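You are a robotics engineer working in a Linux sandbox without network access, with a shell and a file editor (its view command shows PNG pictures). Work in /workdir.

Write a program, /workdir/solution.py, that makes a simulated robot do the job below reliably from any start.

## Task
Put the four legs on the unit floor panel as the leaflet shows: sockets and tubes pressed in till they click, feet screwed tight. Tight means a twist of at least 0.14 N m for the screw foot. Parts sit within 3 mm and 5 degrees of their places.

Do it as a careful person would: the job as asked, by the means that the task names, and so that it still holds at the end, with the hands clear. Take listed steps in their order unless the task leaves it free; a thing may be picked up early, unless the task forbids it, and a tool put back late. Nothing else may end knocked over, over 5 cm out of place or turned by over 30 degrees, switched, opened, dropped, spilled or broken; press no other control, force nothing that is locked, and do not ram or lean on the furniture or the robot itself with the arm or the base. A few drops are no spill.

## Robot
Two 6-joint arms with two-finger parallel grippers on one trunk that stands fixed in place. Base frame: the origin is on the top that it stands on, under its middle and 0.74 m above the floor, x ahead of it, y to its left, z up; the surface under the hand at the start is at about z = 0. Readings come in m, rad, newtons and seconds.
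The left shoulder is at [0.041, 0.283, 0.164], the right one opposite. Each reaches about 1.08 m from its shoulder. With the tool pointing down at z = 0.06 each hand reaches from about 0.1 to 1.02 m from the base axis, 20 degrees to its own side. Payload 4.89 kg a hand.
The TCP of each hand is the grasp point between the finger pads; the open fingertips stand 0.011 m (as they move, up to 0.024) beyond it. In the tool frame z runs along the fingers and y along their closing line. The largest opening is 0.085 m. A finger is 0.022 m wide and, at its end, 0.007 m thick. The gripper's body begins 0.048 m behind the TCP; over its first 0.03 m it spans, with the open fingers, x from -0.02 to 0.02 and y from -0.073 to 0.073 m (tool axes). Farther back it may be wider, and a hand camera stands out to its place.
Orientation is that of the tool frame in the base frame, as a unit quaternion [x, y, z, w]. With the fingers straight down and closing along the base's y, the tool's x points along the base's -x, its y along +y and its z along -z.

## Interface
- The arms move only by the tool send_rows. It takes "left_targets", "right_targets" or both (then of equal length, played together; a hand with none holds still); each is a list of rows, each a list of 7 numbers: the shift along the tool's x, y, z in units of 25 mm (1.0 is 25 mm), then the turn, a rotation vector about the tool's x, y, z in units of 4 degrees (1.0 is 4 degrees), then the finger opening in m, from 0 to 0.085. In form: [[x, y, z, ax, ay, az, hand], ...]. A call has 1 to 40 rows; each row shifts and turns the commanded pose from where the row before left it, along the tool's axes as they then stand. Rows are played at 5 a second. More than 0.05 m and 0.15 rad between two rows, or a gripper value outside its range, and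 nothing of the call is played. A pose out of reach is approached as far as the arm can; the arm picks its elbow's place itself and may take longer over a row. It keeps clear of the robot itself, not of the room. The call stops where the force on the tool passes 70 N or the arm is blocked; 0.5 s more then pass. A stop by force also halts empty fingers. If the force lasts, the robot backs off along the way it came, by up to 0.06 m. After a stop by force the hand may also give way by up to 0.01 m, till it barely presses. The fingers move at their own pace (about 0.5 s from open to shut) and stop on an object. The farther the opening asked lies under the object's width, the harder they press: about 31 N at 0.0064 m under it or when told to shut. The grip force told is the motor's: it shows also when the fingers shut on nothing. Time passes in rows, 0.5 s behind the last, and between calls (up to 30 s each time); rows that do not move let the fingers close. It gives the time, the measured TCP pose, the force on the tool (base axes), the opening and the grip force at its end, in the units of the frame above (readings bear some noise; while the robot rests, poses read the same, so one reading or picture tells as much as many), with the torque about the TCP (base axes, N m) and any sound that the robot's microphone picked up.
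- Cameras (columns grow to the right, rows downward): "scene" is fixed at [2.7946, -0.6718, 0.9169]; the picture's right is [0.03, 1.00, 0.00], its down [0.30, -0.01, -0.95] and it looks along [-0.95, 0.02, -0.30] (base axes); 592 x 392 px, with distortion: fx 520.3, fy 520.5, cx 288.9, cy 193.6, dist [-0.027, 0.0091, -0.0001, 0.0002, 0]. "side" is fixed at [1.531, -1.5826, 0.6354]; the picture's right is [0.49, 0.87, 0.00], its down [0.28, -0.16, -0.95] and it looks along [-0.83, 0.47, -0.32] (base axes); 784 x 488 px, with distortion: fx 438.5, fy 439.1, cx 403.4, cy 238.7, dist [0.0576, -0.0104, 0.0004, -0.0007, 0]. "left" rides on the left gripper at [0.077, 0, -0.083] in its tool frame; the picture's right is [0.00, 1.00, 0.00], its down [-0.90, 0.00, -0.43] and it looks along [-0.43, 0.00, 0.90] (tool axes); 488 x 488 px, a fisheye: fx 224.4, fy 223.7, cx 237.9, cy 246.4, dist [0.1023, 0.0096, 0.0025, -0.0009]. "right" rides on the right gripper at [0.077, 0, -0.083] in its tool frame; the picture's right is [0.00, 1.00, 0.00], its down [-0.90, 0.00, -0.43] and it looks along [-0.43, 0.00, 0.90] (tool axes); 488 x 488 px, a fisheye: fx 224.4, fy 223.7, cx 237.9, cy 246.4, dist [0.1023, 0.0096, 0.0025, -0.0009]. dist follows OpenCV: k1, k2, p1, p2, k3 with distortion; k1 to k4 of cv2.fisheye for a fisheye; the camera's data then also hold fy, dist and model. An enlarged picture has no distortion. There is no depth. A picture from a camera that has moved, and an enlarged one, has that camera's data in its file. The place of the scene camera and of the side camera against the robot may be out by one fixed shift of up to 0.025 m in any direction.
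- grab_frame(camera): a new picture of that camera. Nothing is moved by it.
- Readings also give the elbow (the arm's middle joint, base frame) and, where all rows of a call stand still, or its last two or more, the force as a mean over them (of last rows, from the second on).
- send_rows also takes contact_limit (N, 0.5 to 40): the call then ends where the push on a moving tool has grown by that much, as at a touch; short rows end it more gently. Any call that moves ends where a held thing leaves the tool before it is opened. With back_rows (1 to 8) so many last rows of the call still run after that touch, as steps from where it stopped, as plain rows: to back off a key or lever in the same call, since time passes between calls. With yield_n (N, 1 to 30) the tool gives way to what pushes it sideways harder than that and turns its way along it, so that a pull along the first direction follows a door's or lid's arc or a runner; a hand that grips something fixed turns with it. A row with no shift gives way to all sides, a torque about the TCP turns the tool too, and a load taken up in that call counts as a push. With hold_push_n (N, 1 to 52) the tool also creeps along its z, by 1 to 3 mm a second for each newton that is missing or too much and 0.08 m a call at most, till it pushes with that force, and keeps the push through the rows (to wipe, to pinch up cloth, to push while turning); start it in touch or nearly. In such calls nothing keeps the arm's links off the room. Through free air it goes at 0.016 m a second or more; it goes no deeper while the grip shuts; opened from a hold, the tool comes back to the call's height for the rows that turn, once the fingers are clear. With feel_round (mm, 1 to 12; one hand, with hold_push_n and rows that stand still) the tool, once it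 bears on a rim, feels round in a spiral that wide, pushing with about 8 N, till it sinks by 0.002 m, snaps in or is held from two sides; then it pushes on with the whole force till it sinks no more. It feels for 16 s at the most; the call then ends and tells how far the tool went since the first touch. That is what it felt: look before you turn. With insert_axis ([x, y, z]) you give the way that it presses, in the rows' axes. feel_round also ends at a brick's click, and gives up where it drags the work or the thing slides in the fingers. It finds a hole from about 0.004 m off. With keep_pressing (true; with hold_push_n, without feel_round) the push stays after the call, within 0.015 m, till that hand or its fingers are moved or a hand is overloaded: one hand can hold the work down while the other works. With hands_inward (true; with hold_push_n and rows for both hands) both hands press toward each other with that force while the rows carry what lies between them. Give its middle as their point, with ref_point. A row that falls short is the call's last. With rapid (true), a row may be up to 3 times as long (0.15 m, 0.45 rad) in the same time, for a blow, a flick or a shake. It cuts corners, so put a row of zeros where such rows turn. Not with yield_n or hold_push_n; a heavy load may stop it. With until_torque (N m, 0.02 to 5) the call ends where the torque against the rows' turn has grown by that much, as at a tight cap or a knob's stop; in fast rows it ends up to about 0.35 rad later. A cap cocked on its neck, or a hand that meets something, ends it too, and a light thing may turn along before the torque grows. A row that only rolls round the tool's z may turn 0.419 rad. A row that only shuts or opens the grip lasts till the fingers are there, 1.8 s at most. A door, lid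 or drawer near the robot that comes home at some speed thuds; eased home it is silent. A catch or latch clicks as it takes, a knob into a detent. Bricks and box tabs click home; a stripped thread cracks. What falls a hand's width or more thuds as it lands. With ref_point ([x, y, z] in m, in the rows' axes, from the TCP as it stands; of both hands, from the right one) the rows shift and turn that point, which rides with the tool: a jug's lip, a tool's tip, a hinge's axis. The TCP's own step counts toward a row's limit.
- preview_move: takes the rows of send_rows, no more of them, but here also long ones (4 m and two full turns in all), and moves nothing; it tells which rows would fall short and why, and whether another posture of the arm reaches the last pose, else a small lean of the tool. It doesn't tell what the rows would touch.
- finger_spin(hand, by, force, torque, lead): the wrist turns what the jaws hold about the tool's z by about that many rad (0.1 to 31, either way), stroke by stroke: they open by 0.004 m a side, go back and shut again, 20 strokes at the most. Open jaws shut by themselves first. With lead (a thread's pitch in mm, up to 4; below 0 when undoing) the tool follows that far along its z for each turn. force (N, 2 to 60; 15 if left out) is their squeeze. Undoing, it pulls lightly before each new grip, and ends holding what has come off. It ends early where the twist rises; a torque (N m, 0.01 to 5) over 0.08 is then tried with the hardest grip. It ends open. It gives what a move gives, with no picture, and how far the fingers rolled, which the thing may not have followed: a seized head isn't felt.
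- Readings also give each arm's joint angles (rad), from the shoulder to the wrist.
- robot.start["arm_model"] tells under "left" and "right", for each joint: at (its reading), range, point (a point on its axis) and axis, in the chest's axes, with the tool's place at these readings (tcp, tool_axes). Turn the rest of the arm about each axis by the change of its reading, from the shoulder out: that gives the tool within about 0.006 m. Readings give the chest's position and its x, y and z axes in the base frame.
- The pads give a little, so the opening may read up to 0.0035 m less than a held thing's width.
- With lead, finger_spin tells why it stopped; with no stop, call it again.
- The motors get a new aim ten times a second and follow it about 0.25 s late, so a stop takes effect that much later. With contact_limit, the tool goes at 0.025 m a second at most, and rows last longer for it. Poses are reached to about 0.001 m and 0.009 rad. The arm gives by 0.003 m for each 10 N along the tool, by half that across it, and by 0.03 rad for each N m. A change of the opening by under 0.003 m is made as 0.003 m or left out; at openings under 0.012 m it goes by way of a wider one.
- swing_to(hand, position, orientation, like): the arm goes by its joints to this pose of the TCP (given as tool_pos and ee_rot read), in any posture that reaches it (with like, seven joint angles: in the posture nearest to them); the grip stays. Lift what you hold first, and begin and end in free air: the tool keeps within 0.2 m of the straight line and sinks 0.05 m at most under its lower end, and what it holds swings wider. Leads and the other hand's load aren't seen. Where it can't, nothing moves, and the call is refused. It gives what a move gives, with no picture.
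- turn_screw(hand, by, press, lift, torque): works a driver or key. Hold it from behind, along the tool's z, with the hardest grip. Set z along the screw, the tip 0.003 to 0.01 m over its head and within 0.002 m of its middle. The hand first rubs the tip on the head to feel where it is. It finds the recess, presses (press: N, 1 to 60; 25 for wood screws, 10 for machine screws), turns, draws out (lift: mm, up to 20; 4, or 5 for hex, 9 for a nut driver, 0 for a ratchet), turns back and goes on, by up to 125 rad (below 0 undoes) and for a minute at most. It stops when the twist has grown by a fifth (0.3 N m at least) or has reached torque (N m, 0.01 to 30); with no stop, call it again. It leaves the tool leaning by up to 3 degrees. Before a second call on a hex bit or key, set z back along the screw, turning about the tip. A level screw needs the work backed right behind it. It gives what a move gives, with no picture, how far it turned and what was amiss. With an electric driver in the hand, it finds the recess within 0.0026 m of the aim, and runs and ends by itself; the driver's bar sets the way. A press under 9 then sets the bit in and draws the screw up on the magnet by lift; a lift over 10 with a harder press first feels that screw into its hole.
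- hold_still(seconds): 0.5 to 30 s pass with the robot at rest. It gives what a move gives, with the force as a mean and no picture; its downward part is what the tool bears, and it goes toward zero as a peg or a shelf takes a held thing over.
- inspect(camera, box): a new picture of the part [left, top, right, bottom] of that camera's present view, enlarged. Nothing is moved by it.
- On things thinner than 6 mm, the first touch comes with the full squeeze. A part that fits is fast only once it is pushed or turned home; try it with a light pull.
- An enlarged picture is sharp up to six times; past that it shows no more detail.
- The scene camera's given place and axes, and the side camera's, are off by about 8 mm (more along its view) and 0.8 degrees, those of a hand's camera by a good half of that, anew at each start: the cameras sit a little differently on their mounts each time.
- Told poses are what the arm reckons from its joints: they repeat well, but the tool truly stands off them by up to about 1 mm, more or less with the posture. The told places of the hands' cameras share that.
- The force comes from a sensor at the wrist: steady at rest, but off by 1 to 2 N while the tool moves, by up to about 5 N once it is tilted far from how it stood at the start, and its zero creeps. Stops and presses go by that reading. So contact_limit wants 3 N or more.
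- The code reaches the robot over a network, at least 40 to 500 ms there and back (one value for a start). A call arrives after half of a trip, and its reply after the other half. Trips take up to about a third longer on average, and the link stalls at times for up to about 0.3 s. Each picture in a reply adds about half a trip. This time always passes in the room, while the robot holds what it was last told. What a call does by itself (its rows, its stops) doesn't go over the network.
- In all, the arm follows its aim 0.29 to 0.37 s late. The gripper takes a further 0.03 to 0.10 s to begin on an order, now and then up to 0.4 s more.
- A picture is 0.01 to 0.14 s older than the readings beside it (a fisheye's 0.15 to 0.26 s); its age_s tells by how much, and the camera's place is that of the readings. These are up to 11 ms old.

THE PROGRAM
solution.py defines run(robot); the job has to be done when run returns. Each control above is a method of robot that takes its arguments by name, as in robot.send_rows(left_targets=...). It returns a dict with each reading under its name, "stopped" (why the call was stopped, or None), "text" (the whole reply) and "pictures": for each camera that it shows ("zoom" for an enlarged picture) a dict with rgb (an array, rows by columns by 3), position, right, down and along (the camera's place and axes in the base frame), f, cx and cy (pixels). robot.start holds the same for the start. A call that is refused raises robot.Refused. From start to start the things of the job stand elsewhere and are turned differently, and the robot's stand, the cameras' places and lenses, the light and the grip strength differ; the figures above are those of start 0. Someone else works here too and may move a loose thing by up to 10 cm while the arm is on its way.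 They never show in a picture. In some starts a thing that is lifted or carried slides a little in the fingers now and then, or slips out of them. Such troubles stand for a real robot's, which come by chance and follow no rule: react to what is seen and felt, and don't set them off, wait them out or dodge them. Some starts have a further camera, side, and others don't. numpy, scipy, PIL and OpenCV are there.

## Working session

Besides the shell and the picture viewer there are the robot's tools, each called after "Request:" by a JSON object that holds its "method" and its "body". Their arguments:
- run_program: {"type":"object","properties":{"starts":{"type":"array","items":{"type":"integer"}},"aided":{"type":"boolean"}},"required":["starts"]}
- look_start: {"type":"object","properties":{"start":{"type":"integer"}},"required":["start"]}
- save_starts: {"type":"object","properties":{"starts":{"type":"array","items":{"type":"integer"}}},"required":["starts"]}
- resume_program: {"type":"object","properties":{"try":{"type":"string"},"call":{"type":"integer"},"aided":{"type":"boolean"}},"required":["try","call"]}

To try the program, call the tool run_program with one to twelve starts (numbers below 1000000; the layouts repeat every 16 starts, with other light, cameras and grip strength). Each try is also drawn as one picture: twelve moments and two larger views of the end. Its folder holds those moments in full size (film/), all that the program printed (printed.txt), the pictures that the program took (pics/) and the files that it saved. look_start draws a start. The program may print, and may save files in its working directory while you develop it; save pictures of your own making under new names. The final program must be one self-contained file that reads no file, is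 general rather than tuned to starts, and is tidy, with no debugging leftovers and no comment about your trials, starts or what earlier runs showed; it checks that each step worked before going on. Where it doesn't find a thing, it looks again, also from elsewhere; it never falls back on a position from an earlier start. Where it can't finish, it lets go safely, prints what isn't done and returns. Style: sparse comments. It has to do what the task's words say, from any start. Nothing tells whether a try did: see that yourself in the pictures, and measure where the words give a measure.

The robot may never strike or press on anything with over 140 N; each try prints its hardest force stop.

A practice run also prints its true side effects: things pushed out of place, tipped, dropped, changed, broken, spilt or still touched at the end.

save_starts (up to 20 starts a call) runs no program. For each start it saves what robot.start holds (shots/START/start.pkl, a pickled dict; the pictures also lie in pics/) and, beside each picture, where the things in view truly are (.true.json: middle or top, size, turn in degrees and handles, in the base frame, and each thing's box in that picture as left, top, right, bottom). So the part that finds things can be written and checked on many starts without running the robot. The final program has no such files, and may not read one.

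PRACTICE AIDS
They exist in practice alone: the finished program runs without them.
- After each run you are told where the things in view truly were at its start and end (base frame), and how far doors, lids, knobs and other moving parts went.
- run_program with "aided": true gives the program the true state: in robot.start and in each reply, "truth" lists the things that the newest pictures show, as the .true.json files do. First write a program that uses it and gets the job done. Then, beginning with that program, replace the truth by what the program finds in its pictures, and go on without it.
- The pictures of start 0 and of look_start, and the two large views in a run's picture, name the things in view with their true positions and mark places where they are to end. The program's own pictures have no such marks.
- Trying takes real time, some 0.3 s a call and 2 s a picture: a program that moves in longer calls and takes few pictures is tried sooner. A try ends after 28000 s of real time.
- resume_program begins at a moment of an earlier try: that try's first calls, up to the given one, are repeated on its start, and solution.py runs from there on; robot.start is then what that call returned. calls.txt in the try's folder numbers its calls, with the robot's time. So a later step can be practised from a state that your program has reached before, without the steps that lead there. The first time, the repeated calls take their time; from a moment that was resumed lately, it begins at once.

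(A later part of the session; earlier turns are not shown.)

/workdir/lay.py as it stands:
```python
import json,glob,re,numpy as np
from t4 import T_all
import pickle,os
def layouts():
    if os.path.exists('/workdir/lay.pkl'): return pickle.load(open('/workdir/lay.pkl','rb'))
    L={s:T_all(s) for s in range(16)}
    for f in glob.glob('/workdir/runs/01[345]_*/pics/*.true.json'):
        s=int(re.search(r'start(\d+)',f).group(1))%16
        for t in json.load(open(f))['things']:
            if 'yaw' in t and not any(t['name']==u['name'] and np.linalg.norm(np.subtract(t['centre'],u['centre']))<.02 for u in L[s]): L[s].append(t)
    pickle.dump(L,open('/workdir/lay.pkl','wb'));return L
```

```bash
cd /workdir && cat src/f_bench.py src/g_plan.py
```

```text
# ---------------------------------------------------------------- knowing where things are

PARKS = np.array([[0.33, -0.68, 0.45], [0.04, -0.23, 0.63]])
FIRST_SIGHTS = np.array([[0.15, -0.3, 0], [0.15, 0.15, 0], [0.6, 0.15, 0], [0.65, -0.35, 0]])
ALL_ROUND = (-2.4, -0.8, 0.8, 2.4)
SWEEP = grid([0.25, 0.55, 0.85], [-0.6, -0.3, 0, 0.3, 0.6], [0])
TILTS = (0, 28, 48, 68, 90, 110, 135, 180)
SEEN = 0.62   # so much of a thing's outline has to show


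def best_first(finds, least):
    return [thing for thing, _ in sorted((find for find in finds if find[1] > least), key=lambda find: -find[1])]


class Lost(Exception):
    """Something can't be found, however long it is looked for."""


class Bench:
    """The arms, and what their cameras have shown."""

    def __init__(self, robot):
        self.robot = robot
        self.arms = [Arm(robot, hand) for hand in ("left", "right")]
        self.panel, self.stands, self.loose = None, [], []
        self.racks, self.pegs = [], []
        self.legs = [[], [], [], []]

    def other(self, arm):
        return self.arms[arm is self.arms[0]]

    def hole(self, index):
        return self.panel.placed(Panel.holes[index])

    def open_holes(self, kind):
        return [n for n, leg in enumerate(self.legs) if kind not in leg]

    def fitted_parts(self, panel):
        return [upright(kind, panel.placed(hole), kind.home) for hole, leg in zip(Panel.holes, self.legs) for kind in leg]

    def parts(self):
        return self.loose + (self.fitted_parts(self.panel) if self.panel else [])

    def in_hand(self):
        return [arm.tool.carrying(arm.held) for arm in self.arms if arm.held]

    def missing(self, kind):
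        return 4 - sum(part.kind is kind for part in self.parts() + self.in_hand())

    def obstacles(self, arm, but=()):
        things = [thing.balls() for thing in self.stands + self.parts() if thing not in but]
        return np.vstack([MAST, PEDESTAL[self.other(arm).hand], *things])

    def travel(self, arm, goal):
        """Takes a free way to the goal; tells whether there is one."""
        obstacles = np.vstack([self.obstacles(arm), self.other(arm).balls()])
        if clearance(arm.hand, joint_angles(arm.hand, goal.pose), arm.carried(), obstacles)[0] < 0.004:
            return False
        legs = route(arm.hand, arm.tool.pose, goal.pose, arm.carried(), obstacles, loaded=bool(arm.held))
        for leg in legs or []:
            arm.follow(leg)
        return legs is not None

    def park(self, arm, clear_of=MAST):
        parks = [Frame(place, tool_axes(np.zeros(6))) for place in PARKS * MIRROR[arm.hand]]
        parks = [park for park in parks if clearance(arm.hand, joint_angles(arm.hand, park.pose), arm.carried(), clear_of)[0] > 0.005]
        there = any(np.linalg.norm(park.origin - arm.tool.origin) < 0.01 for park in parks)
        if there or any(self.travel(arm, park) for park in parks):
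            arm.parked = arm.balls()

    def look(self, arm):
        arm.wait()
        picture = self.robot.grab_frame(camera=arm.hand)["pictures"][arm.hand]
        blockers = [MAST, *PEDESTAL.values(), swollen(arm.balls(), 0.002), self.other(arm).balls()]
        return View(picture, arm.tool.axes, arm.mount, np.vstack(blockers))

    def look_round(self, arm, point, height, spins=ALL_ROUND):
        """Views from above the point, or as near as the arm gets, with the wrist at each of the spins."""
        self.park(self.other(arm))
        inward = unit((SHOULDER * MIRROR[arm.hand] - point) * FLAT)
        obstacles = np.vstack([self.obstacles(arm), self.other(arm).balls()])
        carried = arm.carried() if arm.held else gripper_balls(WIDE_OPEN)
        for back, up in sorted(grid([0, 0.05, 0.1, 0.2], [0, 0.05, 0.11, 0.17, 0.23]), key=sum):
            q = joint_angles(arm.hand, np.r_[point * FLAT + back * inward + (height + up) * UP, 0, 0, 0], spare=True)
            stops = [np.r_[q[0, :5], spin] for spin in spins]
            if clearance(arm.hand, np.linspace(stops[0], stops[-1], 12), carried, obstacles).min() < 0.012:
                continue
            if self.travel(arm, tool_at(arm.hand, stops[0])):
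                arm.opening = 0 if arm.held else WIDE_OPEN
                views = [self.look(arm)]
                for stop in stops[1:]:
                    arm.follow(arc(arm.hand, arm.joints, stop))
                    views.append(self.look(arm))
                return views
        return []

    def first_look(self, arm):
        """Views all over the bench, by the wrist alone, since nothing is known yet to steer round."""
        home, wrist, views = arm.joints, arm.tool.placed(-HAND * UP), []
        for target in FIRST_SIGHTS * MIRROR[arm.hand]:
            q = aimed(arm.hand, wrist, target)
            if not np.isnan(q).any():
                arm.follow(arc(arm.hand, arm.joints, q))
                views.append(self.look(arm))
        arm.follow(arc(arm.hand, arm.joints, home))
        return views

    def find_stands(self, views, slack):
        shapes = [level(Stand, yaw) for yaw in np.radians(np.arange(0, 360, 3))]
        finds = [fitted(guess.nudged(0, turn * UP), views, ON_THE_LEVEL, (10, 6, 4), slack=slack)
                 for guess in Hull(views, View.whiteness).search(shapes, 0.1, 14) for turn in (0, np.pi)]
        self.stands = []
        for stand in best_first(finds, SEEN):
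            if all(np.linalg.norm(stand.origin - known.origin) > 0.15 for known in self.stands):
                self.stands.append(stand)
        if not any(stand.origin[0] > 0 for stand in self.stands):
            raise Trouble("the leaflet is nowhere to be seen")

    def follow_stands(self, views):
        """Corrects the places of the stands that show, and looks near by for one that has been moved."""
        for n, stand in enumerate(self.stands):
            seen, share = fitted(stand, views, ON_THE_LEVEL / 3, (6, 4, 3), slack=2)
            if share < 0.45:
                shapes = [level(Stand, stand.yaw + turn) for turn in np.radians(np.arange(-30, 31, 3))]
                for guess in Hull(views, View.whiteness).search(shapes, 0.05, 14):
                    if np.linalg.norm(guess.origin - stand.origin) < 0.25 and not share > SEEN:
                        seen, share = fitted(guess, views, ON_THE_LEVEL, (10, 6, 4, 3), slack=2)
            if share > SEEN:
                self.stands[n] = seen

    def find_panel(self, views, slack=1.5):
        """Looks for the panel where it was and, if it is gone, everywhere; tells whether it has been seen."""
        def fit(guess):
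            others = self.fitted_parts(guess) + self.loose + self.in_hand() + self.stands
            return fitted(guess, views, ON_THE_LEVEL, np.maximum((10, 6, 4, 3, 2), round(slack)), others, slack)

        panel, share = fit(self.panel) if self.panel else (level(Panel, 0), 0)
        if share < SEEN and len(views) > 1:
            shapes = [level(Panel, panel.yaw + turn) for turn in np.radians(np.arange(-90, 90, 3))]
            finds = map(fit, Hull(views, View.whiteness, self.stands).search(shapes, 0.03, 3))
            panel, share = next((find for find in finds if find[1] > SEEN), (None, 0))
        if share > SEEN:
            self.panel = panel
        return share > SEEN

    def neighbours(self, part):
        return self.stands + [other for other in self.parts() if other is not part and np.linalg.norm(other.middle - part.middle) < 0.2]

    def refit(self, part, views, reaches=(6, 4, 3, 2), freedom=SIDEWAYS):
        return fitted(part, views, freedom, reaches, self.neighbours(part))

    def is_free(self, part):
        """Whether a part could be there: on the bench before the robot, and not inside something else."""
        bulk = np.vstack([MAST, *PEDESTAL.values(), *(stand.balls() for stand in self.stands)])
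        apart = all(np.linalg.norm(part.middle - other.middle) > 0.026 for other in self.parts())
        above = replace(part, sunk=0).bottom > -0.007
        return part.middle[0] > 0 and above and apart and gaps([balls(part.middle, 0.01)], bulk)[0] > 0

    def find_stored(self, views):
        hull = Hull(views, View.darkness, self.stands)
        guesses = [guess for kind in KINDS for guess in hull.search([upright(kind, np.zeros(3), kind.stored)], 0.025, 24)]
        parts = [self.refit(guess, views)[0] for guess in guesses if self.is_free(guess)]
        for part in best_first([(part, support(part, views, self.stands)) for part in parts], 80):
            if self.missing(part.kind) and self.is_free(part):
                self.loose.append(part)

    def follow_parts(self, views):
        """Corrects the places of the loose parts that show, and forgets those that are gone."""
        for part in self.loose[:]:
            seen, share = self.refit(part, views)
            if share > SEEN:
                part.origin = seen.origin
            elif share < 0.5:
                self.loose.remove(part)

    def find_astray(self, views, place, half):
        """The missing part that shows best round a place, however it lies; or None."""
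        near = [part for part in self.parts() if np.linalg.norm(part.middle - place) < half + 0.2]
        hull = Hull(views, View.darkness, self.stands + near, place, half)
        shapes = [part for kind in filter(self.missing, KINDS) for part in tumbled(kind, TILTS)]
        shapes += [replace(part, sunk=part.kind.sunk) for part in shapes if part.kind.sunk and part.axes[2, 2] > 0.99]
        blobs = hull.search([Blob(height * UP, np.eye(3)) for height in (0.02, 0.04, 0.06, 0.09, 0.13)], 0.04, 10)
        roughly = best_first([max(hull.overlaid(shapes, blob.origin, 0.04), key=lambda find: find[1]) for blob in blobs], 0.2)
        guesses = [guess for rough in roughly[:3] for guess in best_first(hull.overlaid(shapes, rough.middle, 0.035), 0.2)[:6]]
        finds = []
        for guess in guesses:
            part, share = self.refit(guess, views, (8, 6, 4, 3, 2), ANY_WAY)
            ways = [(part, share, 1)]
            if abs(part.axes[2, 2]) > 0.94:
                plumb = replace(part, axes=np.diag([1, *2 * [np.sign(part.axes[2, 2])]]))
                ways.append((*self.refit(plumb.nudged(part.middle - plumb.middle), views, (6, 4, 3, 2), UNTURNED), 1.15))
            for part, share, odds in ways:
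                if share > 0.7 and self.is_free(part):
                    finds.append((part, odds * support(part, views, self.neighbours(part))))
        return next(iter(best_first(finds, 20)), None)

    def look_at(self, place, height):
        arms = sorted(self.arms, key=lambda arm: np.linalg.norm(arm.tool.origin - place) - bool(arm.held))
        return next(filter(None, (self.look_round(arm, place, height) for arm in arms)), [])

    def survey(self, focus):
        """Looks round the focus, then farther and farther from it, till the panel and every part are accounted for."""
        seen = False
        places = [focus, *sorted(SWEEP, key=lambda place: np.linalg.norm(place - focus))]
        for height, place in itertools.product((0.24, 0.35), places):
            views = self.look_at(place, height)
            if not views:
                continue
            self.follow_stands(views)
            seen = self.find_panel(views) or seen
            self.follow_parts(views)
            while any(map(self.missing, KINDS)) and (part := self.find_astray(views, place, 0.27)):
                closer = self.look_at(part.middle + 0.13 * unit((self.panel.origin - part.middle) * FLAT + 1e-3), 0.19)
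                part = self.find_astray(views + closer, part.middle, 0.08)
                if not part:
                    break
                self.loose.append(right_way_up(part, views + closer) if part.kind is TUBE else part)
            if seen and not any(map(self.missing, KINDS)):
                return
        raise Lost("nowhere to be seen: " + (", ".join(kind.name for kind in KINDS if self.missing(kind)) or "panel"))

    def calibrate(self, arm, far_views):
        """Learns how the arm's camera sits, from views round the panel, and gives those."""
        views = self.look_round(arm, self.panel.origin, 0.19)
        views += self.look_round(arm, self.panel.origin, 0.32, (1.6, 0, -1.6))
        arm.mount[:] = 0
        if views:
            self.find_panel(views[-3:], slack=6)
            self.panel = calibrate(views + far_views, self.panel, self.stands)
            if min(fitted(self.panel, [view], ON_THE_LEVEL / 50, [3], self.stands, slack=2)[1] for view in views) > 0.75:
                return views
        raise Trouble(f"the {arm.hand} camera gets no good view of the panel")

    def explore(self):
        for arm in self.arms:
            arm.stand_up()
        left, right = map(self.first_look, self.arms)
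        self.find_stands(left + right, slack=4)
        if not self.find_panel(left + right, slack=4):
            raise Trouble("the panel is nowhere to be seen")
        views = left + right + self.calibrate(self.arms[1], right) + self.calibrate(self.arms[0], left)
        self.find_stands(views, slack=2)
        self.find_stored(views)
        sockets, tubes, feet = ([part for part in self.loose if part.kind is kind] for kind in KINDS)
        self.racks, self.pegs = [rack(parts) for parts in (sockets, feet) if parts], [tube.placed(0.025 * UP) for tube in tubes]
        for arm in self.arms:
            self.park(arm)


# ---------------------------------------------------------------- choosing hand and grip

SPINS = np.radians(np.arange(0, 360, 15))
LEANS = np.radians([0, 15, 25, 35, 45, 60])
TURNING_LEANS = np.radians([45, -45, 70, -70, 90, -90, 120, -120, 135, -135, 180])
ROOM = 0.022        # the fingers open so much wider than a part
STAND_OFF = 0.07    # a part is aimed from so far above its hole
LOOK_FROM = 0.1     # and looked at from so far before it is taken
CARRY = 0.07        # the height of its lowest point on the way
TCP = Frame(np.zeros(3), np.eye(3))


def grip(kind, lean, along=0.0):
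    """The tool in a part's frame."""
    axes = tool_axes([0, 0, 0, 0, lean, 0])
    corner = 0.008 * abs(np.cos(lean)) + 0.011 * abs(np.sin(lean))
    pad = kind.held_from + corner if abs(lean) < 2 else kind.profile[-1][2] - corner - 0.003
    return Frame((pad + along) * UP - (fingertip(kind.width) - 0.008) * axes[:, 2], axes)


def stand_grips():
    """The tool in a stand's frame, pinching the sheet at an upper corner."""
    along, up = unit(Stand.sides)
    for corner, slant, flip in itertools.product(Stand.corners[2:], np.radians([20, 30, 40, 50, 65]), (1, -1)):
        outward = np.sign(corner[0]) * along
        y, z = flip * Stand.normal, -np.cos(slant) * up - np.sin(slant) * outward
        yield Frame(corner - 0.02 * (up + outward) - 0.012 * z, np.stack([np.cross(y, z), y, z], 1))


def spun(part, angle):
    return part.nudged(0, angle * part.axes[:, 2])


def backed(tool, by):
    return tool.nudged(-by * tool.axes[:, 2])


def lift(part):
    return max(CARRY - part.bottom, 0.035) * UP


def opening_for(part):
    return part.kind.width + (ROOM / 2 if part.fallen and part.kind is TUBE else ROOM)


def effort(arm, choices, opening, obstacles, pans, least=0.008):
    """For each choice (a list of tool frames) a cost for how tight, far and tilted it is, and the wrist's spin."""
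    q = joint_angles(arm.hand, [tool.pose for choice in choices for tool in choice], spare=True)
    tilt = np.arccos(np.clip([-choice[0].axes[2, 2] for choice in choices], -1, 1))
    q[np.repeat(tilt > 1.25, len(choices[0])) | (q[:, 0] < pans[0]) | (q[:, 0] > pans[1])] = np.nan
    room = clearance(arm.hand, q, gripper_balls(opening), obstacles).reshape(len(choices), -1).min(1)
    elbow, spin = np.nan_to_num(q[::len(choices[0]), [2, 5]].T)
    costs = 30 * np.maximum(0.025 - room, 0) + np.maximum(0.9 - elbow, 0) + 0.05 * spin**2 + 2 * tilt**2
    return np.where(room > least, costs + 500 * np.maximum(0.008 - room, 0), np.inf), spin


@dataclass
class Plan:
    part: Part
    cost: float = np.inf
    arm: Arm = None
    spin: float = 0.0
    lean: float = 0.0
    along: float = 0.0
    hole: int = 0
    attempts: int = 0

    @property
    def tool(self):
        return spun(self.part, self.spin).carrying(grip(self.part.kind, self.lean, self.along))


class Planner(Bench):
    def __init__(self, robot):
        super().__init__(robot)
        self.working = self.arms[0]
        self.failed_grips, self.swings = [], {}

    def surroundings(self, arm, but=()):
        return np.vstack([self.obstacles(arm, but), self.other(arm).parked])

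    def pans(self, arm):
        """How far the stands let the shoulder turn."""
        key = arm, arm.joints[0], *self.stands
        if key not in self.swings:
            self.swings[key] = swing(arm.hand, arm.joints[0], np.vstack([stand.balls() for stand in self.stands]))
        return self.swings[key]

    def ground(self, part):
        """What a part lies on and beside, set a little low, since the fingertips may come close to it."""
        span = np.arange(-0.06, 0.061, 0.01)
        points = part.middle * FLAT + grid(span, span, [0])
        on_panel = np.all(np.abs(self.panel.local(points)) <= Panel.half + UP, 1)
        points[:, 2] = np.maximum(part.bottom, Panel.top[2] * on_panel)
        return balls(np.vstack([points, *self.racks, *self.pegs]) - 0.018 * UP, 0.01)

    def taking(self, arm, part, lean, along=0.0, instead_of=None):
        tools = [spun(part, spin).carrying(grip(part.kind, lean, along)) for spin in SPINS]
        choices = [[tool, backed(tool, 0.04), backed(tool, LOOK_FROM), tool.nudged(lift(part))] for tool in tools]
        obstacles = np.vstack([self.surroundings(arm, but=[part, instead_of])] + [self.ground(part)] * part.fallen)
        costs, spins = effort(arm, choices, opening_for(part), obstacles, self.pans(arm), 0.004 if part.fallen else 0.008)
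        for failed in self.failed_grips:
            unlike = [10 * (3 - np.abs(np.diag(off.axes)).sum()) + np.sum((off.origin / 0.015) ** 2) for off in map(failed.seeing, tools)]
            costs += 3 * np.exp(-np.array(unlike))
        return costs, spins

    def putting(self, arm, kind, hole, held_by, but=()):
        tools = [spun(upright(kind, self.hole(hole), kind.home), spin).carrying(held_by) for spin in SPINS]
        choices = [[tool, backed(tool, STAND_OFF), tool.nudged((kind.mouth - kind.home + STAND_OFF) * UP)] for tool in tools]
        costs, spins = effort(arm, choices, kind.width + ROOM, self.surroundings(arm, but), self.pans(arm))
        taken = any(np.linalg.norm((part.middle - self.hole(hole)) * FLAT) < 0.035 for part in self.loose if part not in but)
        return costs + (np.inf if taken else 0), spins

    def plans(self, kind):
        """One plan for each loose part of a kind, each to a hole of its own, with as little lean as will do."""
        parts, holes = [part for part in self.loose if part.kind is kind], self.open_holes(kind)
        fallen = [part for part in parts if part.fallen]
        best = {(part, hole): Plan(part) for part in parts for hole in holes}
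        for size in LEANS:
            for arm, lean in itertools.product(self.arms, {-size, size}):
                puts = {hole: self.putting(arm, kind, hole, grip(kind, lean), but=fallen) for hole in holes}
                extra = 0.3 * (lean > 0) + 0.3 * (arm is not self.working)
                for part in parts:
                    take, take_spin = self.taking(arm, part, lean)
                    for hole, (put, put_spin) in puts.items():
                        costs = take + (put + 0.05 * np.abs(take_spin[:, None] - put_spin)).min(1) + extra
                        costs += 2 * np.sum((part.middle - self.hole(hole))[:2] ** 2)
                        if costs.min() < best[part, hole].cost:
                            best[part, hole] = Plan(part, costs.min(), arm, SPINS[costs.argmin()], lean, hole=hole)
            matches = ([best[pair] for pair in zip(parts, order)] for order in itertools.permutations(holes, len(parts)))
            plans = min(matches, key=lambda plans: sum(min(plan.cost, 100) for plan in plans))
            if all(plan.arm for plan in plans) and not fallen:
                break
        return plans

    def turning(self, part):
        """How to take a part that lies badly, and how to lay it down so that it can be fitted from there.

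        Where one such move won't do, the first brings it into the open.
        """
        def cheapest(place, arm, lean, along=0.0):
            costs = self.taking(arm, place, lean, along, instead_of=part)[0]
            return Plan(place, costs.min(), arm, SPINS[costs.argmin()], lean, along)

        def fits(arm, lean):
            return any(self.putting(arm, kind, hole, grip(kind, lean), but=[part])[0].min() < np.inf for hole in self.open_holes(kind))

        kind, under = part.kind, part.middle * FLAT + part.bottom * UP
        fitting = [(arm, lean) for arm in self.arms for lean in np.radians([45, -45]) if fits(arm, lean)]
        grips = itertools.product(self.arms, TURNING_LEANS, (0, -0.024, -0.045, 0.022) if kind is TUBE else [0])
        takes = [cheapest(part, *way) for way in grips if way[2] == 0 or abs(way[1]) < 2]
        takes = sorted((take for take in takes if take.cost < np.inf), key=lambda take: take.cost)[:6]
        others = np.vstack([MAST, *(thing.balls() for thing in self.stands + self.parts() if thing is not part)])
        flats = [self.panel.placed(Panel.top), *(top.mean(0) for top in self.racks)]
        options = []
        for n, spot in enumerate([*flats, under, *(under + 0.06 * ring(4))] if takes else []):
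            detour = 20 + n if n < len(flats) and np.linalg.norm(spot - under) > 0.04 else np.inf
            for laid in (way.nudged(spot - way.bottom * UP) for way in tumbled(kind, [90, 180])):
                if gaps([laid.balls()], np.vstack([others, self.ground(laid)]))[0] > 0.005:
                    later = min([detour, *(cheapest(laid, *way).cost for way in fitting)])
                    lays = [(take, cheapest(laid, take.arm, take.lean, take.along)) for take in takes if later < np.inf]
                    options += [(take.cost + lay.cost + later, take, lay) for take, lay in lays if lay.cost < np.inf]
            if any(cost < 8 for cost, *_ in options):
                break
        return min(options, key=lambda option: option[0], default=(0, None, None))[1:]

    def sliding(self, stand, goal):
        """The arm and the grip with most room to slide a stand to the goal, or None."""
        def room(arm, held_by):
            rooms = []
            for now in stand.way_to(goal):
                tool, sheet = now.carrying(held_by), now.balls()
                obstacles = [self.surroundings(arm, but=[stand]), sheet[np.linalg.norm(sheet[:, :3] - tool.origin, axis=1) > 0.07]]
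                q = joint_angles(arm.hand, [tool.pose, backed(tool, STAND_OFF).pose], spare=True)
                rooms.append(clearance(arm.hand, q, gripper_balls(2 * ROOM), np.vstack(obstacles)).min())
                rooms.append(gaps([sheet], self.other(arm).parked)[0] + 0.003)
            return min(rooms)

        best = max(itertools.product(self.arms, stand_grips()), key=lambda choice: room(*choice))
        return best if room(*best) > 0.008 else None

    def out_of_reach(self):
        return sum(not plan.arm for kind in KINDS for plan in self.plans(kind))

    def making_room(self):
        """Which stand to slide where, along its sheet, to bring most parts within reach; or None."""
        fewest, best = self.out_of_reach(), None
        footprints = [balls(part.middle * FLAT, 0.06) for part in self.loose] + [balls(self.panel.placed(Panel.edge), 0)]
        for by, (n, stand) in itertools.product([0.09, -0.09, 0.18, -0.18, 0.24, -0.24], enumerate(self.stands[:])):
            goal = stand.nudged(stand.axes @ [by, 0.1 * abs(by), 0])
            fixed = np.vstack([MAST, *PEDESTAL.values(), *footprints, *(other.balls() for other in self.stands if other is not stand)])
            if fewest and gaps([goal.balls()], fixed)[0] > 0.005 and self.sliding(stand, goal):
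                self.stands[n] = replace(goal, doubt=0.014)
                count = self.out_of_reach()
                self.stands[n] = stand
                if count < fewest:
                    fewest, best = count, (n, goal)
        return best
```

```bash
cd /workdir && cat dbg.py h7.py rp.py ser.py && ls runs | tail -20 && grep -n '>>' runs/038_start154/log.txt | cut -c1-160 | head -60
```

```text
# ======== development wrapper (not part of the final program)
import time,traceback,builtins,base64
np.set_printoptions(suppress=True,precision=4,linewidth=200)
class _R:
    _is_robot=1
    def __init__(s,r): s.r=r;s.start=r.start;s.Refused=r.Refused;s.n=0;s.t=0;s.truth=None;s.last=r.start;s.pics=0
    def __getattr__(s,name):
        def call(**k):
            o=getattr(s.r,name)(**k);s.n+=1;s.t=o.get('time_s',s.t)
            if name in('grab_frame','inspect'): s.truth=o.get('truth');s.pics+=1
            if 'left_tool_pos' in o: s.last=o
            opts={a:b for a,b in k.items() if 'targets' not in a and a!='insert_axis'}
            if name=='send_rows' and ((opts and opts!={'contact_limit':6}) or o['stopped'] or 'heard' in o['text']):
                h='left' if 'left_targets' in k else 'right'
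                hd=[l.replace('tool went since the first touch','')[4:] if 'since' in l else l for l in o['text'].splitlines() if 'heard' in l or 'since the first' in l]
                st=(o['stopped'] or '');st=st[st.find(':')+2:][:36] if st else ''
                _log(f"   {h[0]} {' '.join(f'{a[:4]}={b}' for a,b in opts.items())} p={np.array(o[h+'_tool_pos'])} F={np.round(o[h+'_force'],1)} Tz={o[h+'_ft_torque'][2]} w={o[h+'_gripper_width']} {st} {hd or ''}")
            return o
        return call
_rob=None;_job=None
def _log(*a): builtins.print(f'[{_rob.n} {_rob.t:.0f}s]',*a)
def print(*a): _log('>>',*a)
def _wrap(cls,name,fmt):
    f=getattr(cls,name)
    def g(self,*a,**k):
        r=f(self,*a,**k)
        try: m=fmt(self,r,*a,**k)
        except Exception as e: m='fmt '+repr(e)
        if m: _log(name,m)
        return r
    setattr(cls,name,g)
def _pre(cls,name,fmt):
    f=getattr(cls,name)
    def g(self,*a,**k):
        m=fmt(self,*a,**k)
        if m: _log(name,m)
        return f(self,*a,**k)
    setattr(cls,name,g)
def _saved(job,r,arm):
    names=[f.name for f in traceback.extract_stack() if f.name not in('g','_saved')]
    open(f'look_{_rob.n:04d}.pkl','wb').write(_dumps(dict(job=job,hand=arm.hand,caller=names[-1],stack=names,truth=_rob.truth,n=_rob.n,pic=_rob.pics)))
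def _step(job):
    open(f'step_{_rob.n:04d}.pkl','wb').write(_dumps(dict(job=job,n=_rob.n)))
def _yaw(t): return round(float(np.degrees(t.yaw)),1)
def _true(part):
    c=[t for t in _rob.truth or [] if part.kind.name in t['name']]
    if not c: return ''
    t=min(c,key=lambda t:np.linalg.norm(np.array(t['centre'])-part.middle))
    return f"err {np.round((part.middle-t['centre'])*1000,1)} tilt {t['tilt']}"
_wrap(Bench,'look',_saved)
_pre(Job,'step',_step)
_wrap(Bench,'calibrate',lambda s,r,arm,v:f'{arm.hand} {np.round(arm.mount*1000,1)} views {len(r)}')
_wrap(Bench,'find_stands',lambda s,r,*a,**k:[(x.origin[:2],_yaw(x)) for x in s.stands])
_wrap(Bench,'find_stored',lambda s,r,*a,**k:f'missing {[s.missing(k) for k in KINDS]}')
_wrap(Bench,'find_astray',lambda s,p,v,pl,h:any(map(s.missing,KINDS)) and f'{len(v)} {np.round(pl[:2],2)} {[s.missing(k) for k in KINDS]} '+str(p and (p.kind.name,np.round(p.middle,3),np.round(p.axes[:,2],2),int(support(p,v,s.neighbours(p))),_true(p))))
_pre(Job,'pick',lambda s,p:f'{p.part.kind.name} {p.part.middle} {p.arm.hand} spin {np.degrees(p.spin):.0f} lean {np.degrees(p.lean):.0f} hole {p.hole} cost {p.cost:.2f}')
_pre(Job,'lay',lambda s,p:f'{p.part.middle} {np.round(p.part.axes[:,2],2)}')
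_pre(Job,'slide',lambda s,n,g:f'{n} {g.origin}')
_pre(Job,'screw',lambda s,h:f'hole {h}')
_wrap(Job,'feel_height',lambda s,r,a:f'{r:.4f}')
_wrap(Job,'stroke',lambda s,r,a,h,se:r and f'tight Tz={a.twist}')
_pre(Bench,'survey',lambda s,p,**k:f'{p}')
_ch=Job.check_hold
def _check(s,arm,view,thoroughly):
    h=arm.held;r=_ch(s,arm,view,thoroughly)
    _log('hold',_true(arm.tool.carrying(arm.held)),'' if h is arm.held else f'corrected by {np.round((arm.held.origin-h.origin)*1000,1)} {np.round(arm.held.axes[:,2]-h.axes[:,2],3)}')
    return r
Job.check_hold=_check
_STATE=None
def _hook(job): pass
def run(robot):
    global _rob
    _rob=_R(robot)
    try:
        if _STATE:
            s=_loads(base64.b64decode(_STATE),_rob);job=s['job'];_rob.n=s['n'];job.swings={};job.reassured=False
            for a in job.arms: a.wait()
        else: job=Job(_rob)
        _hook(job)
        job.work();job.leave();print(job.undone() or 'done')
    except Exception: builtins.print(traceback.format_exc())
    _log('end')
_l00=_log
def _log(*a):
    open('log.txt','a').write(f'[{_rob.n} {_rob.t:.0f}s] '+' '.join(map(str,a))+'\n')
    if a[0] in('>>','end'): _l00(*a)
# test hook: drop parts on purpose, in mid-move
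_P_DROP={'socket':0.25,'tube':0.5,'foot':0.5};_drop={'at':None};_rng=None
_pk=Job.pick
def _pick(s,p):
    global _rng
    if _rng is None: _rng=np.random.default_rng(int(abs(s.arms[0].mount[0])*1e7))
    _drop['at']=None
    if not p.part.fallen and _rng.random()<_P_DROP[p.part.kind.name]: _drop['at']=_rng.uniform(0.02,0.4)
    _pk(s,p)
Job.pick=_pick
_fo=Arm.follow
def _follow(s,path,**o):
    if s.held and _drop['at'] is not None and not o and not np.isnan(path).any():
        d=np.r_[0,np.cumsum(np.linalg.norm(np.diff(skeleton(s.hand,path)[1],axis=0),axis=1))]
        if d[-1]>_drop['at']:
            k=min(int(np.searchsorted(d,_drop['at'])),36);_drop['at']=None
            _,tcp,axes=skeleton(s.hand,path[1:k+4])
            shift,turn=steps(np.vstack([s.tool.origin,tcp]),np.concatenate([[s.tool.axes],axes]))
            op=[0 if n<k-1 else min(s.width+0.02,.085) for n in range(len(shift))]
            _log('>> DROP',s.held.kind.name,tool_at(s.hand,path[k]).carrying(s.held).middle)
            s.call(s.robot.send_rows,**{s.hand+'_targets':np.c_[shift/0.025,np.degrees(turn)/4,op].tolist()})
            name,s.held=s.held.kind.name,None
            raise Trouble(f'the {name} has left')
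        _drop['at']-=d[-1]
    _fo(s,path,**o)
Arm.follow=_follow
Job.screw=lambda s,h:s.tight.add(h)
_pk2=Job.pick
def _pick2(s,p):
    _pk2(s,p)
    if _rng.random()<0.15:
        d=_rng.uniform(0.02,0.1)*heading(np.float64(_rng.uniform(0,7)));s.panel=s.panel.nudged(d,_rng.uniform(-.2,.2)*UP);_log('>>','PANEL',d)
Job.pick=_pick2
# replay saved looks offline
import pickle,glob,re,os,numpy as np,builtins
from lib import *
from lib import _loads
np.set_printoptions(suppress=True,precision=3,linewidth=200)
from tl import load
from ds import draw,save
class R:
    pic=None
    def grab_frame(self,camera): return {'pictures':{camera:self.pic}}
def states(run): return sorted(glob.glob(f'/workdir/runs/{run}/look_*.pkl'))
def state(f):
    s=_loads(open(f,'rb').read(),R());s['job'].swings={};return s
def restore(f,s=None):
    s=s or state(f);J=s['job'];arm=J.arms[s['hand']=='right'];d=os.path.dirname(f)
    pf=sorted([p for p in glob.glob(d+'/pics/*.png') if '/000_' not in p],key=lambda p:int(os.path.basename(p).split('_')[0]))
    s['file']=pf[s['pic']-1+len(pf)-len(glob.glob(d+'/look_*.pkl'))];J.robot.pic=load(s['file'])
    w=Arm.wait;Arm.wait=lambda *a,**k:None
    v=J.look(arm);Arm.wait=w
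    return J,arm,v,s
def each(run,caller,lo=0,hi=9999):
    for f in states(run):
        if lo<=int(f[-8:-4])<=hi:
            s=state(f)
            if s['caller'] in caller: yield restore(f,s)
def true(s,name,near):
    c=[t for t in s['truth'] or [] if name in t['name']]
    return min(c,key=lambda t:np.linalg.norm(np.array(t['centre'])-near)) if c else None
def with_racks(run,J):
    J0=state(sorted(glob.glob(f'/workdir/runs/{run}/step_*'))[1])['job']
    s,t,f=([p for p in J0.loose if p.kind is k] for k in KINDS)
    J.racks,J.pegs=[rack(s),rack(f)],[x.placed(0.025*UP) for x in t];return J


import pickle,io
class _P(pickle.Pickler):
    def persistent_id(s,o):
        if isinstance(o,Kind): return ('kind',o.name)
        if isinstance(o,type) and globals().get(o.__name__) is o and o.__module__==Frame.__module__: return ('class',o.__name__)
        if getattr(type(o),'_is_robot',0): return ('robot',)
def _dumps(o):
    f=io.BytesIO();_P(f).dump(o);return f.getvalue()
def _loads(b,robot):
    class U(pickle.Unpickler):
        def persistent_load(s,p): return {k.name:k for k in KINDS}[p[1]] if p[0]=='kind' else globals()[p[1]] if p[0]=='class' else robot
    return U(io.BytesIO(b)).load()
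029_start144
029_start150
030_start144
031_start150
032_start122
033_start146
033_start152
033_start155
033_start158
034_start146
035_start152
036_start152
037_start145
037_start147
037_start148
037_start149
038_start147
038_start151
038_start153
038_start154
7:[82 164s] >> PANEL [ 0.0079 -0.0915  0.    ]
8:[85 167s] >> the panel doesn't show where it was
21:[131 257s] >> PANEL [0.0026 0.0606 0.    ]
22:[131 257s] >> DROP socket [0.5751 0.0774 0.1071]
23:[132 261s] >> the socket has left
34:[182 372s] >> PANEL [-0.0567 -0.0119  0.    ]
35:[185 377s] >> the panel doesn't show where it was
59:[385 874s] >> PANEL [-0.0451 -0.0205  0.    ]
60:[389 880s] >> the panel doesn't show where it was
73:[437 968s] >> DROP tube [0.6894 0.1629 0.1525]
75:[438 970s] >> the tube has left
85:[487 1076s] >> DROP tube [0.6108 0.0184 0.1595]
87:[488 1078s] >> the tube has left
94:[519 1149s] >> the fingers met something on their way to the tube
99:[539 1192s] >> the fingers met something on their way to the tube
104:[558 1223s] >> the fingers met something on their way to the tube
109:[578 1266s] >> the fingers met something on their way to the tube
114:[597 1298s] >> the fingers met something on their way to the tube
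119:[617 1336s] >> the fingers met something on their way to the tube
127:[655 1420s] >> PANEL [0.021  0.0232 0.    ]
128:[658 1425s] >> the panel doesn't show where it was
136:[699 1502s] >> DROP foot [0.4649 0.3311 0.1665]
138:[700 1506s] >> the foot has left
143:[733 1584s] >> PANEL [0.0181 0.0586 0.    ]
146:[739 1598s] >> the foot doesn't go in
153:[762 1648s] >> the right arm didn't get there: out of reach
156:[780 1686s] >> the right arm didn't get there: out of reach
158:[782 1688s] >> the right arm didn't get there: out of reach
160:[784 1690s] >> the right arm didn't get there: out of reach
162:[786 1692s] >> the right arm didn't get there: out of reach
164:[788 1694s] >> the right arm didn't get there: out of reach
166:[790 1696s] >> the right arm didn't get there: out of reach
168:[792 1698s] >> the right arm didn't get there: out of reach
170:[794 1700s] >> the right arm didn't get there: out of reach
172:[796 1702s] >> the right arm didn't get there: out of reach
173:[798 1709s] >> ['legs without their foot: 1', 'feet not tight: 1']
```

```bash
cd /workdir && sed -n '85,175p' runs/038_start154/log.txt | cut -c1-220; sed -n '750,790p' runs/038_start154/calls.txt | cut -c1-200
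```

```text
[487 1076s] >> DROP tube [0.6108 0.0184 0.1595]
[488 1078s]    l  p=[ 0.7388 -0.0019  0.1662] F=[ 0.  -0.5 -0.2] Tz=-0.02 w=0.0 the held thing left the tool; the co 
[488 1078s] >> the tube has left
[490 1082s]    l cont=10 p=[ 0.7387 -0.0018  0.2163] F=[ 0.5  0.1 -1.7] Tz=-0.04 w=0.0221  
[490 1082s] survey [ 0.7387 -0.0018  0.    ]
[502 1101s] find_astray 4 [ 0.74 -0.  ] [0, 1, 0] ('tube', array([0.853, 0.043, 0.025]), array([-0.31, -0.95,  0.05]), 343, 'err [0.4 1.1 0.7] tilt 90')
[514 1130s] find_astray 8 [0.85 0.04] [0, 1, 0] ('tube', array([0.854, 0.043, 0.024]), array([-0.3 , -0.95,  0.02]), 648, 'err [0.7 1.1 0.1] tilt 90')
[514 1130s] pick tube [0.8537 0.0431 0.0241] left spin 105 lean 45 hole 3 cost 3.64
[519 1149s]    l cont=6 p=[0.8611 0.068  0.0362] F=[ 1.1  2.5 -1. ] Tz=-0.08 w=0.0429 the force on the tool changed by as  
[519 1149s] >> the fingers met something on their way to the tube
[521 1153s]    l cont=10 p=[0.8614 0.0682 0.0853] F=[ 1.2  0.9 -2. ] Tz=-0.13 w=0.0647  
[521 1153s] survey [0.8614 0.0682 0.    ]
[534 1177s] pick tube [0.8534 0.0429 0.0241] left spin 285 lean -60 hole 3 cost 5.10
[539 1192s]    l cont=6 p=[0.8592 0.0627 0.0373] F=[ 0.8  0.9 -0.3] Tz=-0.09 w=0.0429 the force on the tool changed by as  
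[539 1192s] >> the fingers met something on their way to the tube
[541 1196s]    l cont=10 p=[0.8588 0.0627 0.0881] F=[ 1.6  0.9 -0.8] Tz=-0.12 w=0.0647  
[541 1196s] survey [0.8588 0.0627 0.    ]
[553 1213s] pick tube [0.8534 0.043  0.0241] left spin 105 lean 25 hole 3 cost 5.62
[558 1223s]    l cont=6 p=[0.8614 0.0708 0.0318] F=[ 1.1  0.9 -0.4] Tz=-0.07 w=0.0437 the force on the tool changed by as  
[558 1223s] >> the fingers met something on their way to the tube
[560 1228s]    l cont=10 p=[0.8618 0.0724 0.0815] F=[-0.2  2.1 -2.2] Tz=0.05 w=0.0655  
[560 1228s] survey [0.8618 0.0724 0.    ]
[573 1252s] pick tube [0.8535 0.0429 0.0241] left spin 270 lean -60 hole 3 cost 6.94
[578 1266s]    l cont=6 p=[0.8549 0.0673 0.0427] F=[ 0.  -1.3  0.5] Tz=-0.03 w=0.0429 the force on the tool changed by as  
[578 1266s] >> the fingers met something on their way to the tube
[580 1270s]    l cont=10 p=[0.8547 0.0677 0.0917] F=[ 0.5  0.  -1. ] Tz=-0.1 w=0.0647  
[580 1270s] survey [0.8547 0.0677 0.    ]
[592 1288s] pick tube [0.8536 0.0429 0.0241] left spin 90 lean 35 hole 3 cost 8.31
[597 1298s]    l cont=6 p=[0.8604 0.0826 0.0401] F=[ 0.1  0.6 -0.3] Tz=-0.07 w=0.0432 the force on the tool changed by as  
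[597 1298s] >> the fingers met something on their way to the tube
[599 1302s]    l cont=10 p=[0.8599 0.0831 0.0894] F=[ 0.8  1.7 -1.1] Tz=-0.11 w=0.0655  
[599 1302s] survey [0.8599 0.0831 0.    ]
[612 1326s] pick tube [0.8535 0.0428 0.0241] left spin 105 lean 25 hole 3 cost 9.75
[617 1336s]    l cont=6 p=[0.8627 0.0686 0.0318] F=[ 0.7  1.5 -1.3] Tz=-0.07 w=0.0429 the force on the tool changed by as  
[617 1336s] >> the fingers met something on their way to the tube
[619 1340s]    l cont=10 p=[0.862  0.0702 0.0803] F=[ 0.8  2.3 -1.4] Tz=-0.04 w=0.0647  
[619 1340s] survey [0.862  0.0702 0.    ]
[632 1364s] pick tube [0.8536 0.0429 0.0241] left spin 285 lean -60 hole 3 cost 9.88
[642 1389s] hold err [-0.5  0.7 -2.4] tilt 1 
[644 1398s]    l cont=5 p=[0.568  0.0331 0.0958] F=[1.6 1.8 0. ] Tz=0.32 w=0.0317 the force on the tool changed by as  
[645 1400s]    l hold=24 p=[0.5681 0.0326 0.094 ] F=[-0.2 -1.  26. ] Tz=0.21 w=0.0317  ['heard: snap']
[647 1403s] pick foot [0.3566 0.3371 0.0368] left spin 0 lean -0 hole 0 cost 0.58
[655 1420s] >> PANEL [0.021  0.0232 0.    ]
[658 1425s] >> the panel doesn't show where it was
[658 1425s] survey [0.7115 0.1829 0.    ]
[673 1451s] hold err [-0.6  1.3  1.1] tilt 0 
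[675 1457s]    l cont=5 p=[0.6894 0.1631 0.1603] F=[ 0.9 -0.3  0.6] Tz=0.02 w=0.0541 the force on the tool changed by as  
[677 1460s] pick foot [0.2228 0.3452 0.037 ] left spin 0 lean -25 hole 2 cost 1.19
[688 1481s] hold err [-0.3  0.9  0.1] tilt 0 
[690 1488s]    l cont=5 p=[0.4319 0.1537 0.1636] F=[0.3 0.9 0.1] Tz=0.11 w=0.0541 the force on the tool changed by as  
[692 1490s] pick foot [0.2866 0.4075 0.037 ] left spin 30 lean -15 hole 1 cost 0.46
[699 1502s] >> DROP foot [0.4649 0.3311 0.1665]
[700 1506s]    l  p=[0.5159 0.3111 0.2244] F=[ 1.1  1.1 -0.7] Tz=0.07 w=0.0741  ['heard: thud']
[700 1506s] >> the foot has left
[701 1507s] survey [0.5163 0.3102 0.    ]
[713 1527s] find_astray 4 [0.52 0.31] [0, 0, 1] ('foot', array([0.455, 0.334, 0.032]), array([0., 0., 1.]), 227, 'err [-1.   0.1 -1.3] tilt 0')
[726 1557s] find_astray 8 [0.46 0.33] [0, 0, 1] ('foot', array([0.455, 0.334, 0.032]), array([0., 0., 1.]), 363, 'err [-0.9  0.1 -0.7] tilt 0')
[726 1557s] pick foot [0.4551 0.3341 0.0323] left spin 0 lean -0 hole 1 cost 0.33
[733 1584s] >> PANEL [0.0181 0.0586 0.    ]
[736 1587s] hold err [-1.5  1.  -0.8] tilt 2 
[738 1595s]    l cont=5 p=[0.5802 0.3469 0.1366] F=[ 0.9  0.1 -0.4] Tz=0.01 w=0.0536  
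[739 1598s] >> the foot doesn't go in
[739 1598s] survey [0.5796 0.3477 0.    ]
[754 1623s] hold err [-0.4  1.8 -0.3] tilt 2 corrected by [-2.5  0.  -0.4] [ 0.06  -0.     0.002]
[756 1628s]    l cont=5 p=[0.5629 0.2892 0.1778] F=[ 0.7 -0.2  0.5] Tz=0.02 w=0.0536 the force on the tool changed by as  
[757 1630s]    l hold=8 p=[0.5632 0.2893 0.1777] F=[-0.3 -0.1  7.4] Tz=0.0 w=0.0536  
[758 1635s]    l hold=8 feel=4 p=[0.5621 0.2914 0.1588] F=[ 1.7 -0.5  0.7] Tz=0.01 w=0.0533 it sank and bears again, or is held  ['left : [-0.0008, 0.0022, -0.0191]']
[760 1638s] pick foot [0.2932 0.2711 0.037 ] right spin 105 lean -0 hole 3 cost 0.84
[762 1648s] >> the right arm didn't get there: out of reach
[763 1649s] survey [0.2905 0.1863 0.    ]
[775 1667s] pick foot [0.2929 0.2725 0.037 ] right spin 150 lean -0 hole 3 cost 0.72
[780 1686s] >> the right arm didn't get there: out of reach
[781 1688s] survey [0.2635 0.1849 0.    ]
[782 1688s] >> the right arm didn't get there: out of reach
[783 1690s] survey [0.2635 0.1849 0.    ]
[784 1690s] >> the right arm didn't get there: out of reach
[785 1691s] survey [0.2635 0.1849 0.    ]
[786 1692s] >> the right arm didn't get there: out of reach
[787 1693s] survey [0.2635 0.1849 0.    ]
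[788 1694s] >> the right arm didn't get there: out of reach
[789 1695s] survey [0.2635 0.1849 0.    ]
[790 1696s] >> the right arm didn't get there: out of reach
[791 1697s] survey [0.2635 0.1849 0.    ]
[792 1698s] >> the right arm didn't get there: out of reach
[793 1699s] survey [0.2635 0.1849 0.    ]
[794 1700s] >> the right arm didn't get there: out of reach
[795 1701s] survey [0.2635 0.1849 0.    ]
[796 1702s] >> the right arm didn't get there: out of reach
[798 1709s] >> ['legs without their foot: 1', 'feet not tight: 1']
[798 1709s] end
750 1617.5 s send_rows
751 1617.5 s grab_frame
752 1622.3 s send_rows
753 1623.2 s send_rows
754 1623.2 s grab_frame
755 1624.6 s send_rows
756 1627.6 s send_rows
757 1629.5 s send_rows
758 1635.3 s send_rows
759 1636.5 s send_rows
760 1637.8 s send_rows
761 1641.8 s send_rows
762 1647.7 s send_rows
763 1649.0 s send_rows
764 1652.7 s send_rows
765 1653.5 s send_rows
766 1653.6 s grab_frame
767 1657.2 s send_rows
768 1658.1 s send_rows
769 1658.1 s grab_frame
770 1661.7 s send_rows
771 1662.6 s send_rows
772 1662.7 s grab_frame
773 1666.2 s send_rows
774 1667.1 s send_rows
775 1667.2 s grab_frame
776 1670.2 s send_rows
777 1673.9 s send_rows
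778 1681.4 s send_rows
779 1685.1 s send_rows
780 1686.2 s send_rows
781 1687.5 s send_rows
782 1688.4 s send_rows
783 1689.5 s send_rows
784 1690.4 s send_rows
785 1691.4 s send_rows
786 1692.3 s send_rows
787 1693.4 s send_rows
788 1694.3 s send_rows
789 1695.4 s send_rows
790 1696.3 s send_rows
```

```bash
cd /workdir && cat tv14.py ds.py | head -60; ls runs/038_start154 | head -20; ls runs/038_start154/step_* | tail -30 | tr '\n' ' '
```

```text
from rp import *
import sys,cv2
def crop(v,p,r=60,k=2,things=(),others=()):
    im=draw(v,things,3,k,others);c=(v.pixels(np.array(p))*k).round().astype(int)
    im=np.pad(im,((r*k,r*k),(r*k,r*k),(0,0)));c=np.clip(c,0,488*k-1)
    return im[c[1]:c[1]+2*r*k,c[0]:c[0]+2*r*k]
def odd(J,s):
    out=[]
    for t in s['truth']:
        k=[k for k in KINDS if k.name in t['name']]
        if k:
            c=np.array(t['centre'])
            if not any(np.linalg.norm(p.middle-c)<0.0045 and not p.fallen for p in J.parts() if p.kind is k[0]): out.append(t)
    return out
if __name__=='__main__':
    ims=[]
    for run,lo,hi in [('024_start59',150,161),('024_start59',89,100),('024_start33',202,214),('024_start33',260,275),('024_start26',329,340)]:
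        L=list(each(run,['look_round'],lo,hi))[:4]
        J,a,v,s=L[-1]
        T={tuple(t['centre']):t for _,_,_,ss in L for t in odd(J,ss)}
        for t in T.values():
            builtins.print(run,lo,t['name'],t['centre'],t['tilt'],t['yaw'],t['foot_top_z'])
            if len(ims)<30 and t['centre'][2]>-0.1: ims+=[crop(v,t['centre']) for _,_,v,_ in L[:3]]
    save(ims,6)
# offline dataset helpers
import glob,re,os,json,numpy as np
from tl import load
from lay import layouts
def src(*names):
    g={}
    exec(compile(''.join(open('/workdir/src/'+n).read() for n in names),'src','exec'),g)
    return g
S=0.437;C=np.sqrt(1-S*S)
CAM=np.array([[0,1,0],[-C,0,-S],[-S,0,C]]).T
def tool(p):
    A=np.array([p['right'],p['down'],p['along']]).T@CAM.T
    u,_,v=np.linalg.svd(A);A=u@v
    return p['position']-A@[0.077,0,-0.083],A
def pics(run):
    out=[]
    for f in sorted(glob.glob(f'/workdir/runs/{run}/pics/*_left.png')+glob.glob(f'/workdir/runs/{run}/pics/*_right.png')):
        if '/000_' in f: continue
        p=load(f);p['hand']='left' if 'left' in os.path.basename(f) else 'right';p['file']=f
        out.append(p)
    return out
RUNS=['015_start96','015_start98','015_start100','015_start103','015_start105','015_start110','015_start107','015_start111','014_start24','014_start13']
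def lay(run): return layouts()[int(re.search(r'start(\d+)',run).group(1))%16]
def views(g,run,mounts):
    P=pics(run);V=[]
    home={}
    for p in P:
        t,A=tool(p);p['q']=g['joint_angles'](p['hand'],g['pose_of'](t,A))[0];p['A']=A;p['t']=t
    G=g['gripper_balls'](0.085)
    for k,p in enumerate(P):
        own=g['balls'](p['t']+G[:,:3]@p['A'].T,0);own[:,3]=G[:,3]+0.003
        palm=g['balls'](p['t']+np.array([[0,y,z] for y in(-.05,-.025,0,.025,.05) for z in(-.07,-.09)])@p['A'].T,0.022)
        B=[own,g['MAST'],*g['PEDESTAL'].values()]
        if not np.isnan(p['q'][0]): B.append(g['arm_balls'](p['hand'],p['q'],G)[0][:46])
        oq=[o['q'] for o in P[:8] if o['hand']!=p['hand'] and not np.isnan(o['q'][0])]
        if k<8 and oq:
calls.txt
film
film.png
log.txt
look_0007.pkl
look_0010.pkl
look_0013.pkl
look_0016.pkl
look_0020.pkl
look_0023.pkl
look_0026.pkl
look_0029.pkl
look_0034.pkl
look_0037.pkl
look_0040.pkl
look_0043.pkl
look_0046.pkl
look_0049.pkl
look_0052.pkl
look_0056.pkl
runs/038_start154/step_0539.pkl runs/038_start154/step_0553.pkl runs/038_start154/step_0558.pkl runs/038_start154/step_0573.pkl runs/038_start154/step_0578.pkl runs/038_start154/step_0592.pkl runs/038_start154/step_0597.pkl runs/038_start154/step_0612.pkl runs/038_start154/step_0617.pkl runs/038_start154/step_0632.pkl runs/038_start154/step_0647.pkl runs/038_start154/step_0658.pkl runs/038_start154/step_0670.pkl runs/038_start154/step_0677.pkl runs/038_start154/step_0692.pkl runs/038_start154/step_0700.pkl runs/038_start154/step_0726.pkl runs/038_start154/step_0739.pkl runs/038_start154/step_0751.pkl runs/038_start154/step_0760.pkl runs/038_start154/step_0762.pkl runs/038_start154/step_0775.pkl runs/038_start154/step_0780.pkl runs/038_start154/step_0782.pkl runs/038_start154/step_0784.pkl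 runs/038_start154/step_0786.pkl runs/038_start154/step_0788.pkl runs/038_start154/step_0790.pkl runs/038_start154/step_0792.pkl runs/038_start154/step_0794.pkl 
```

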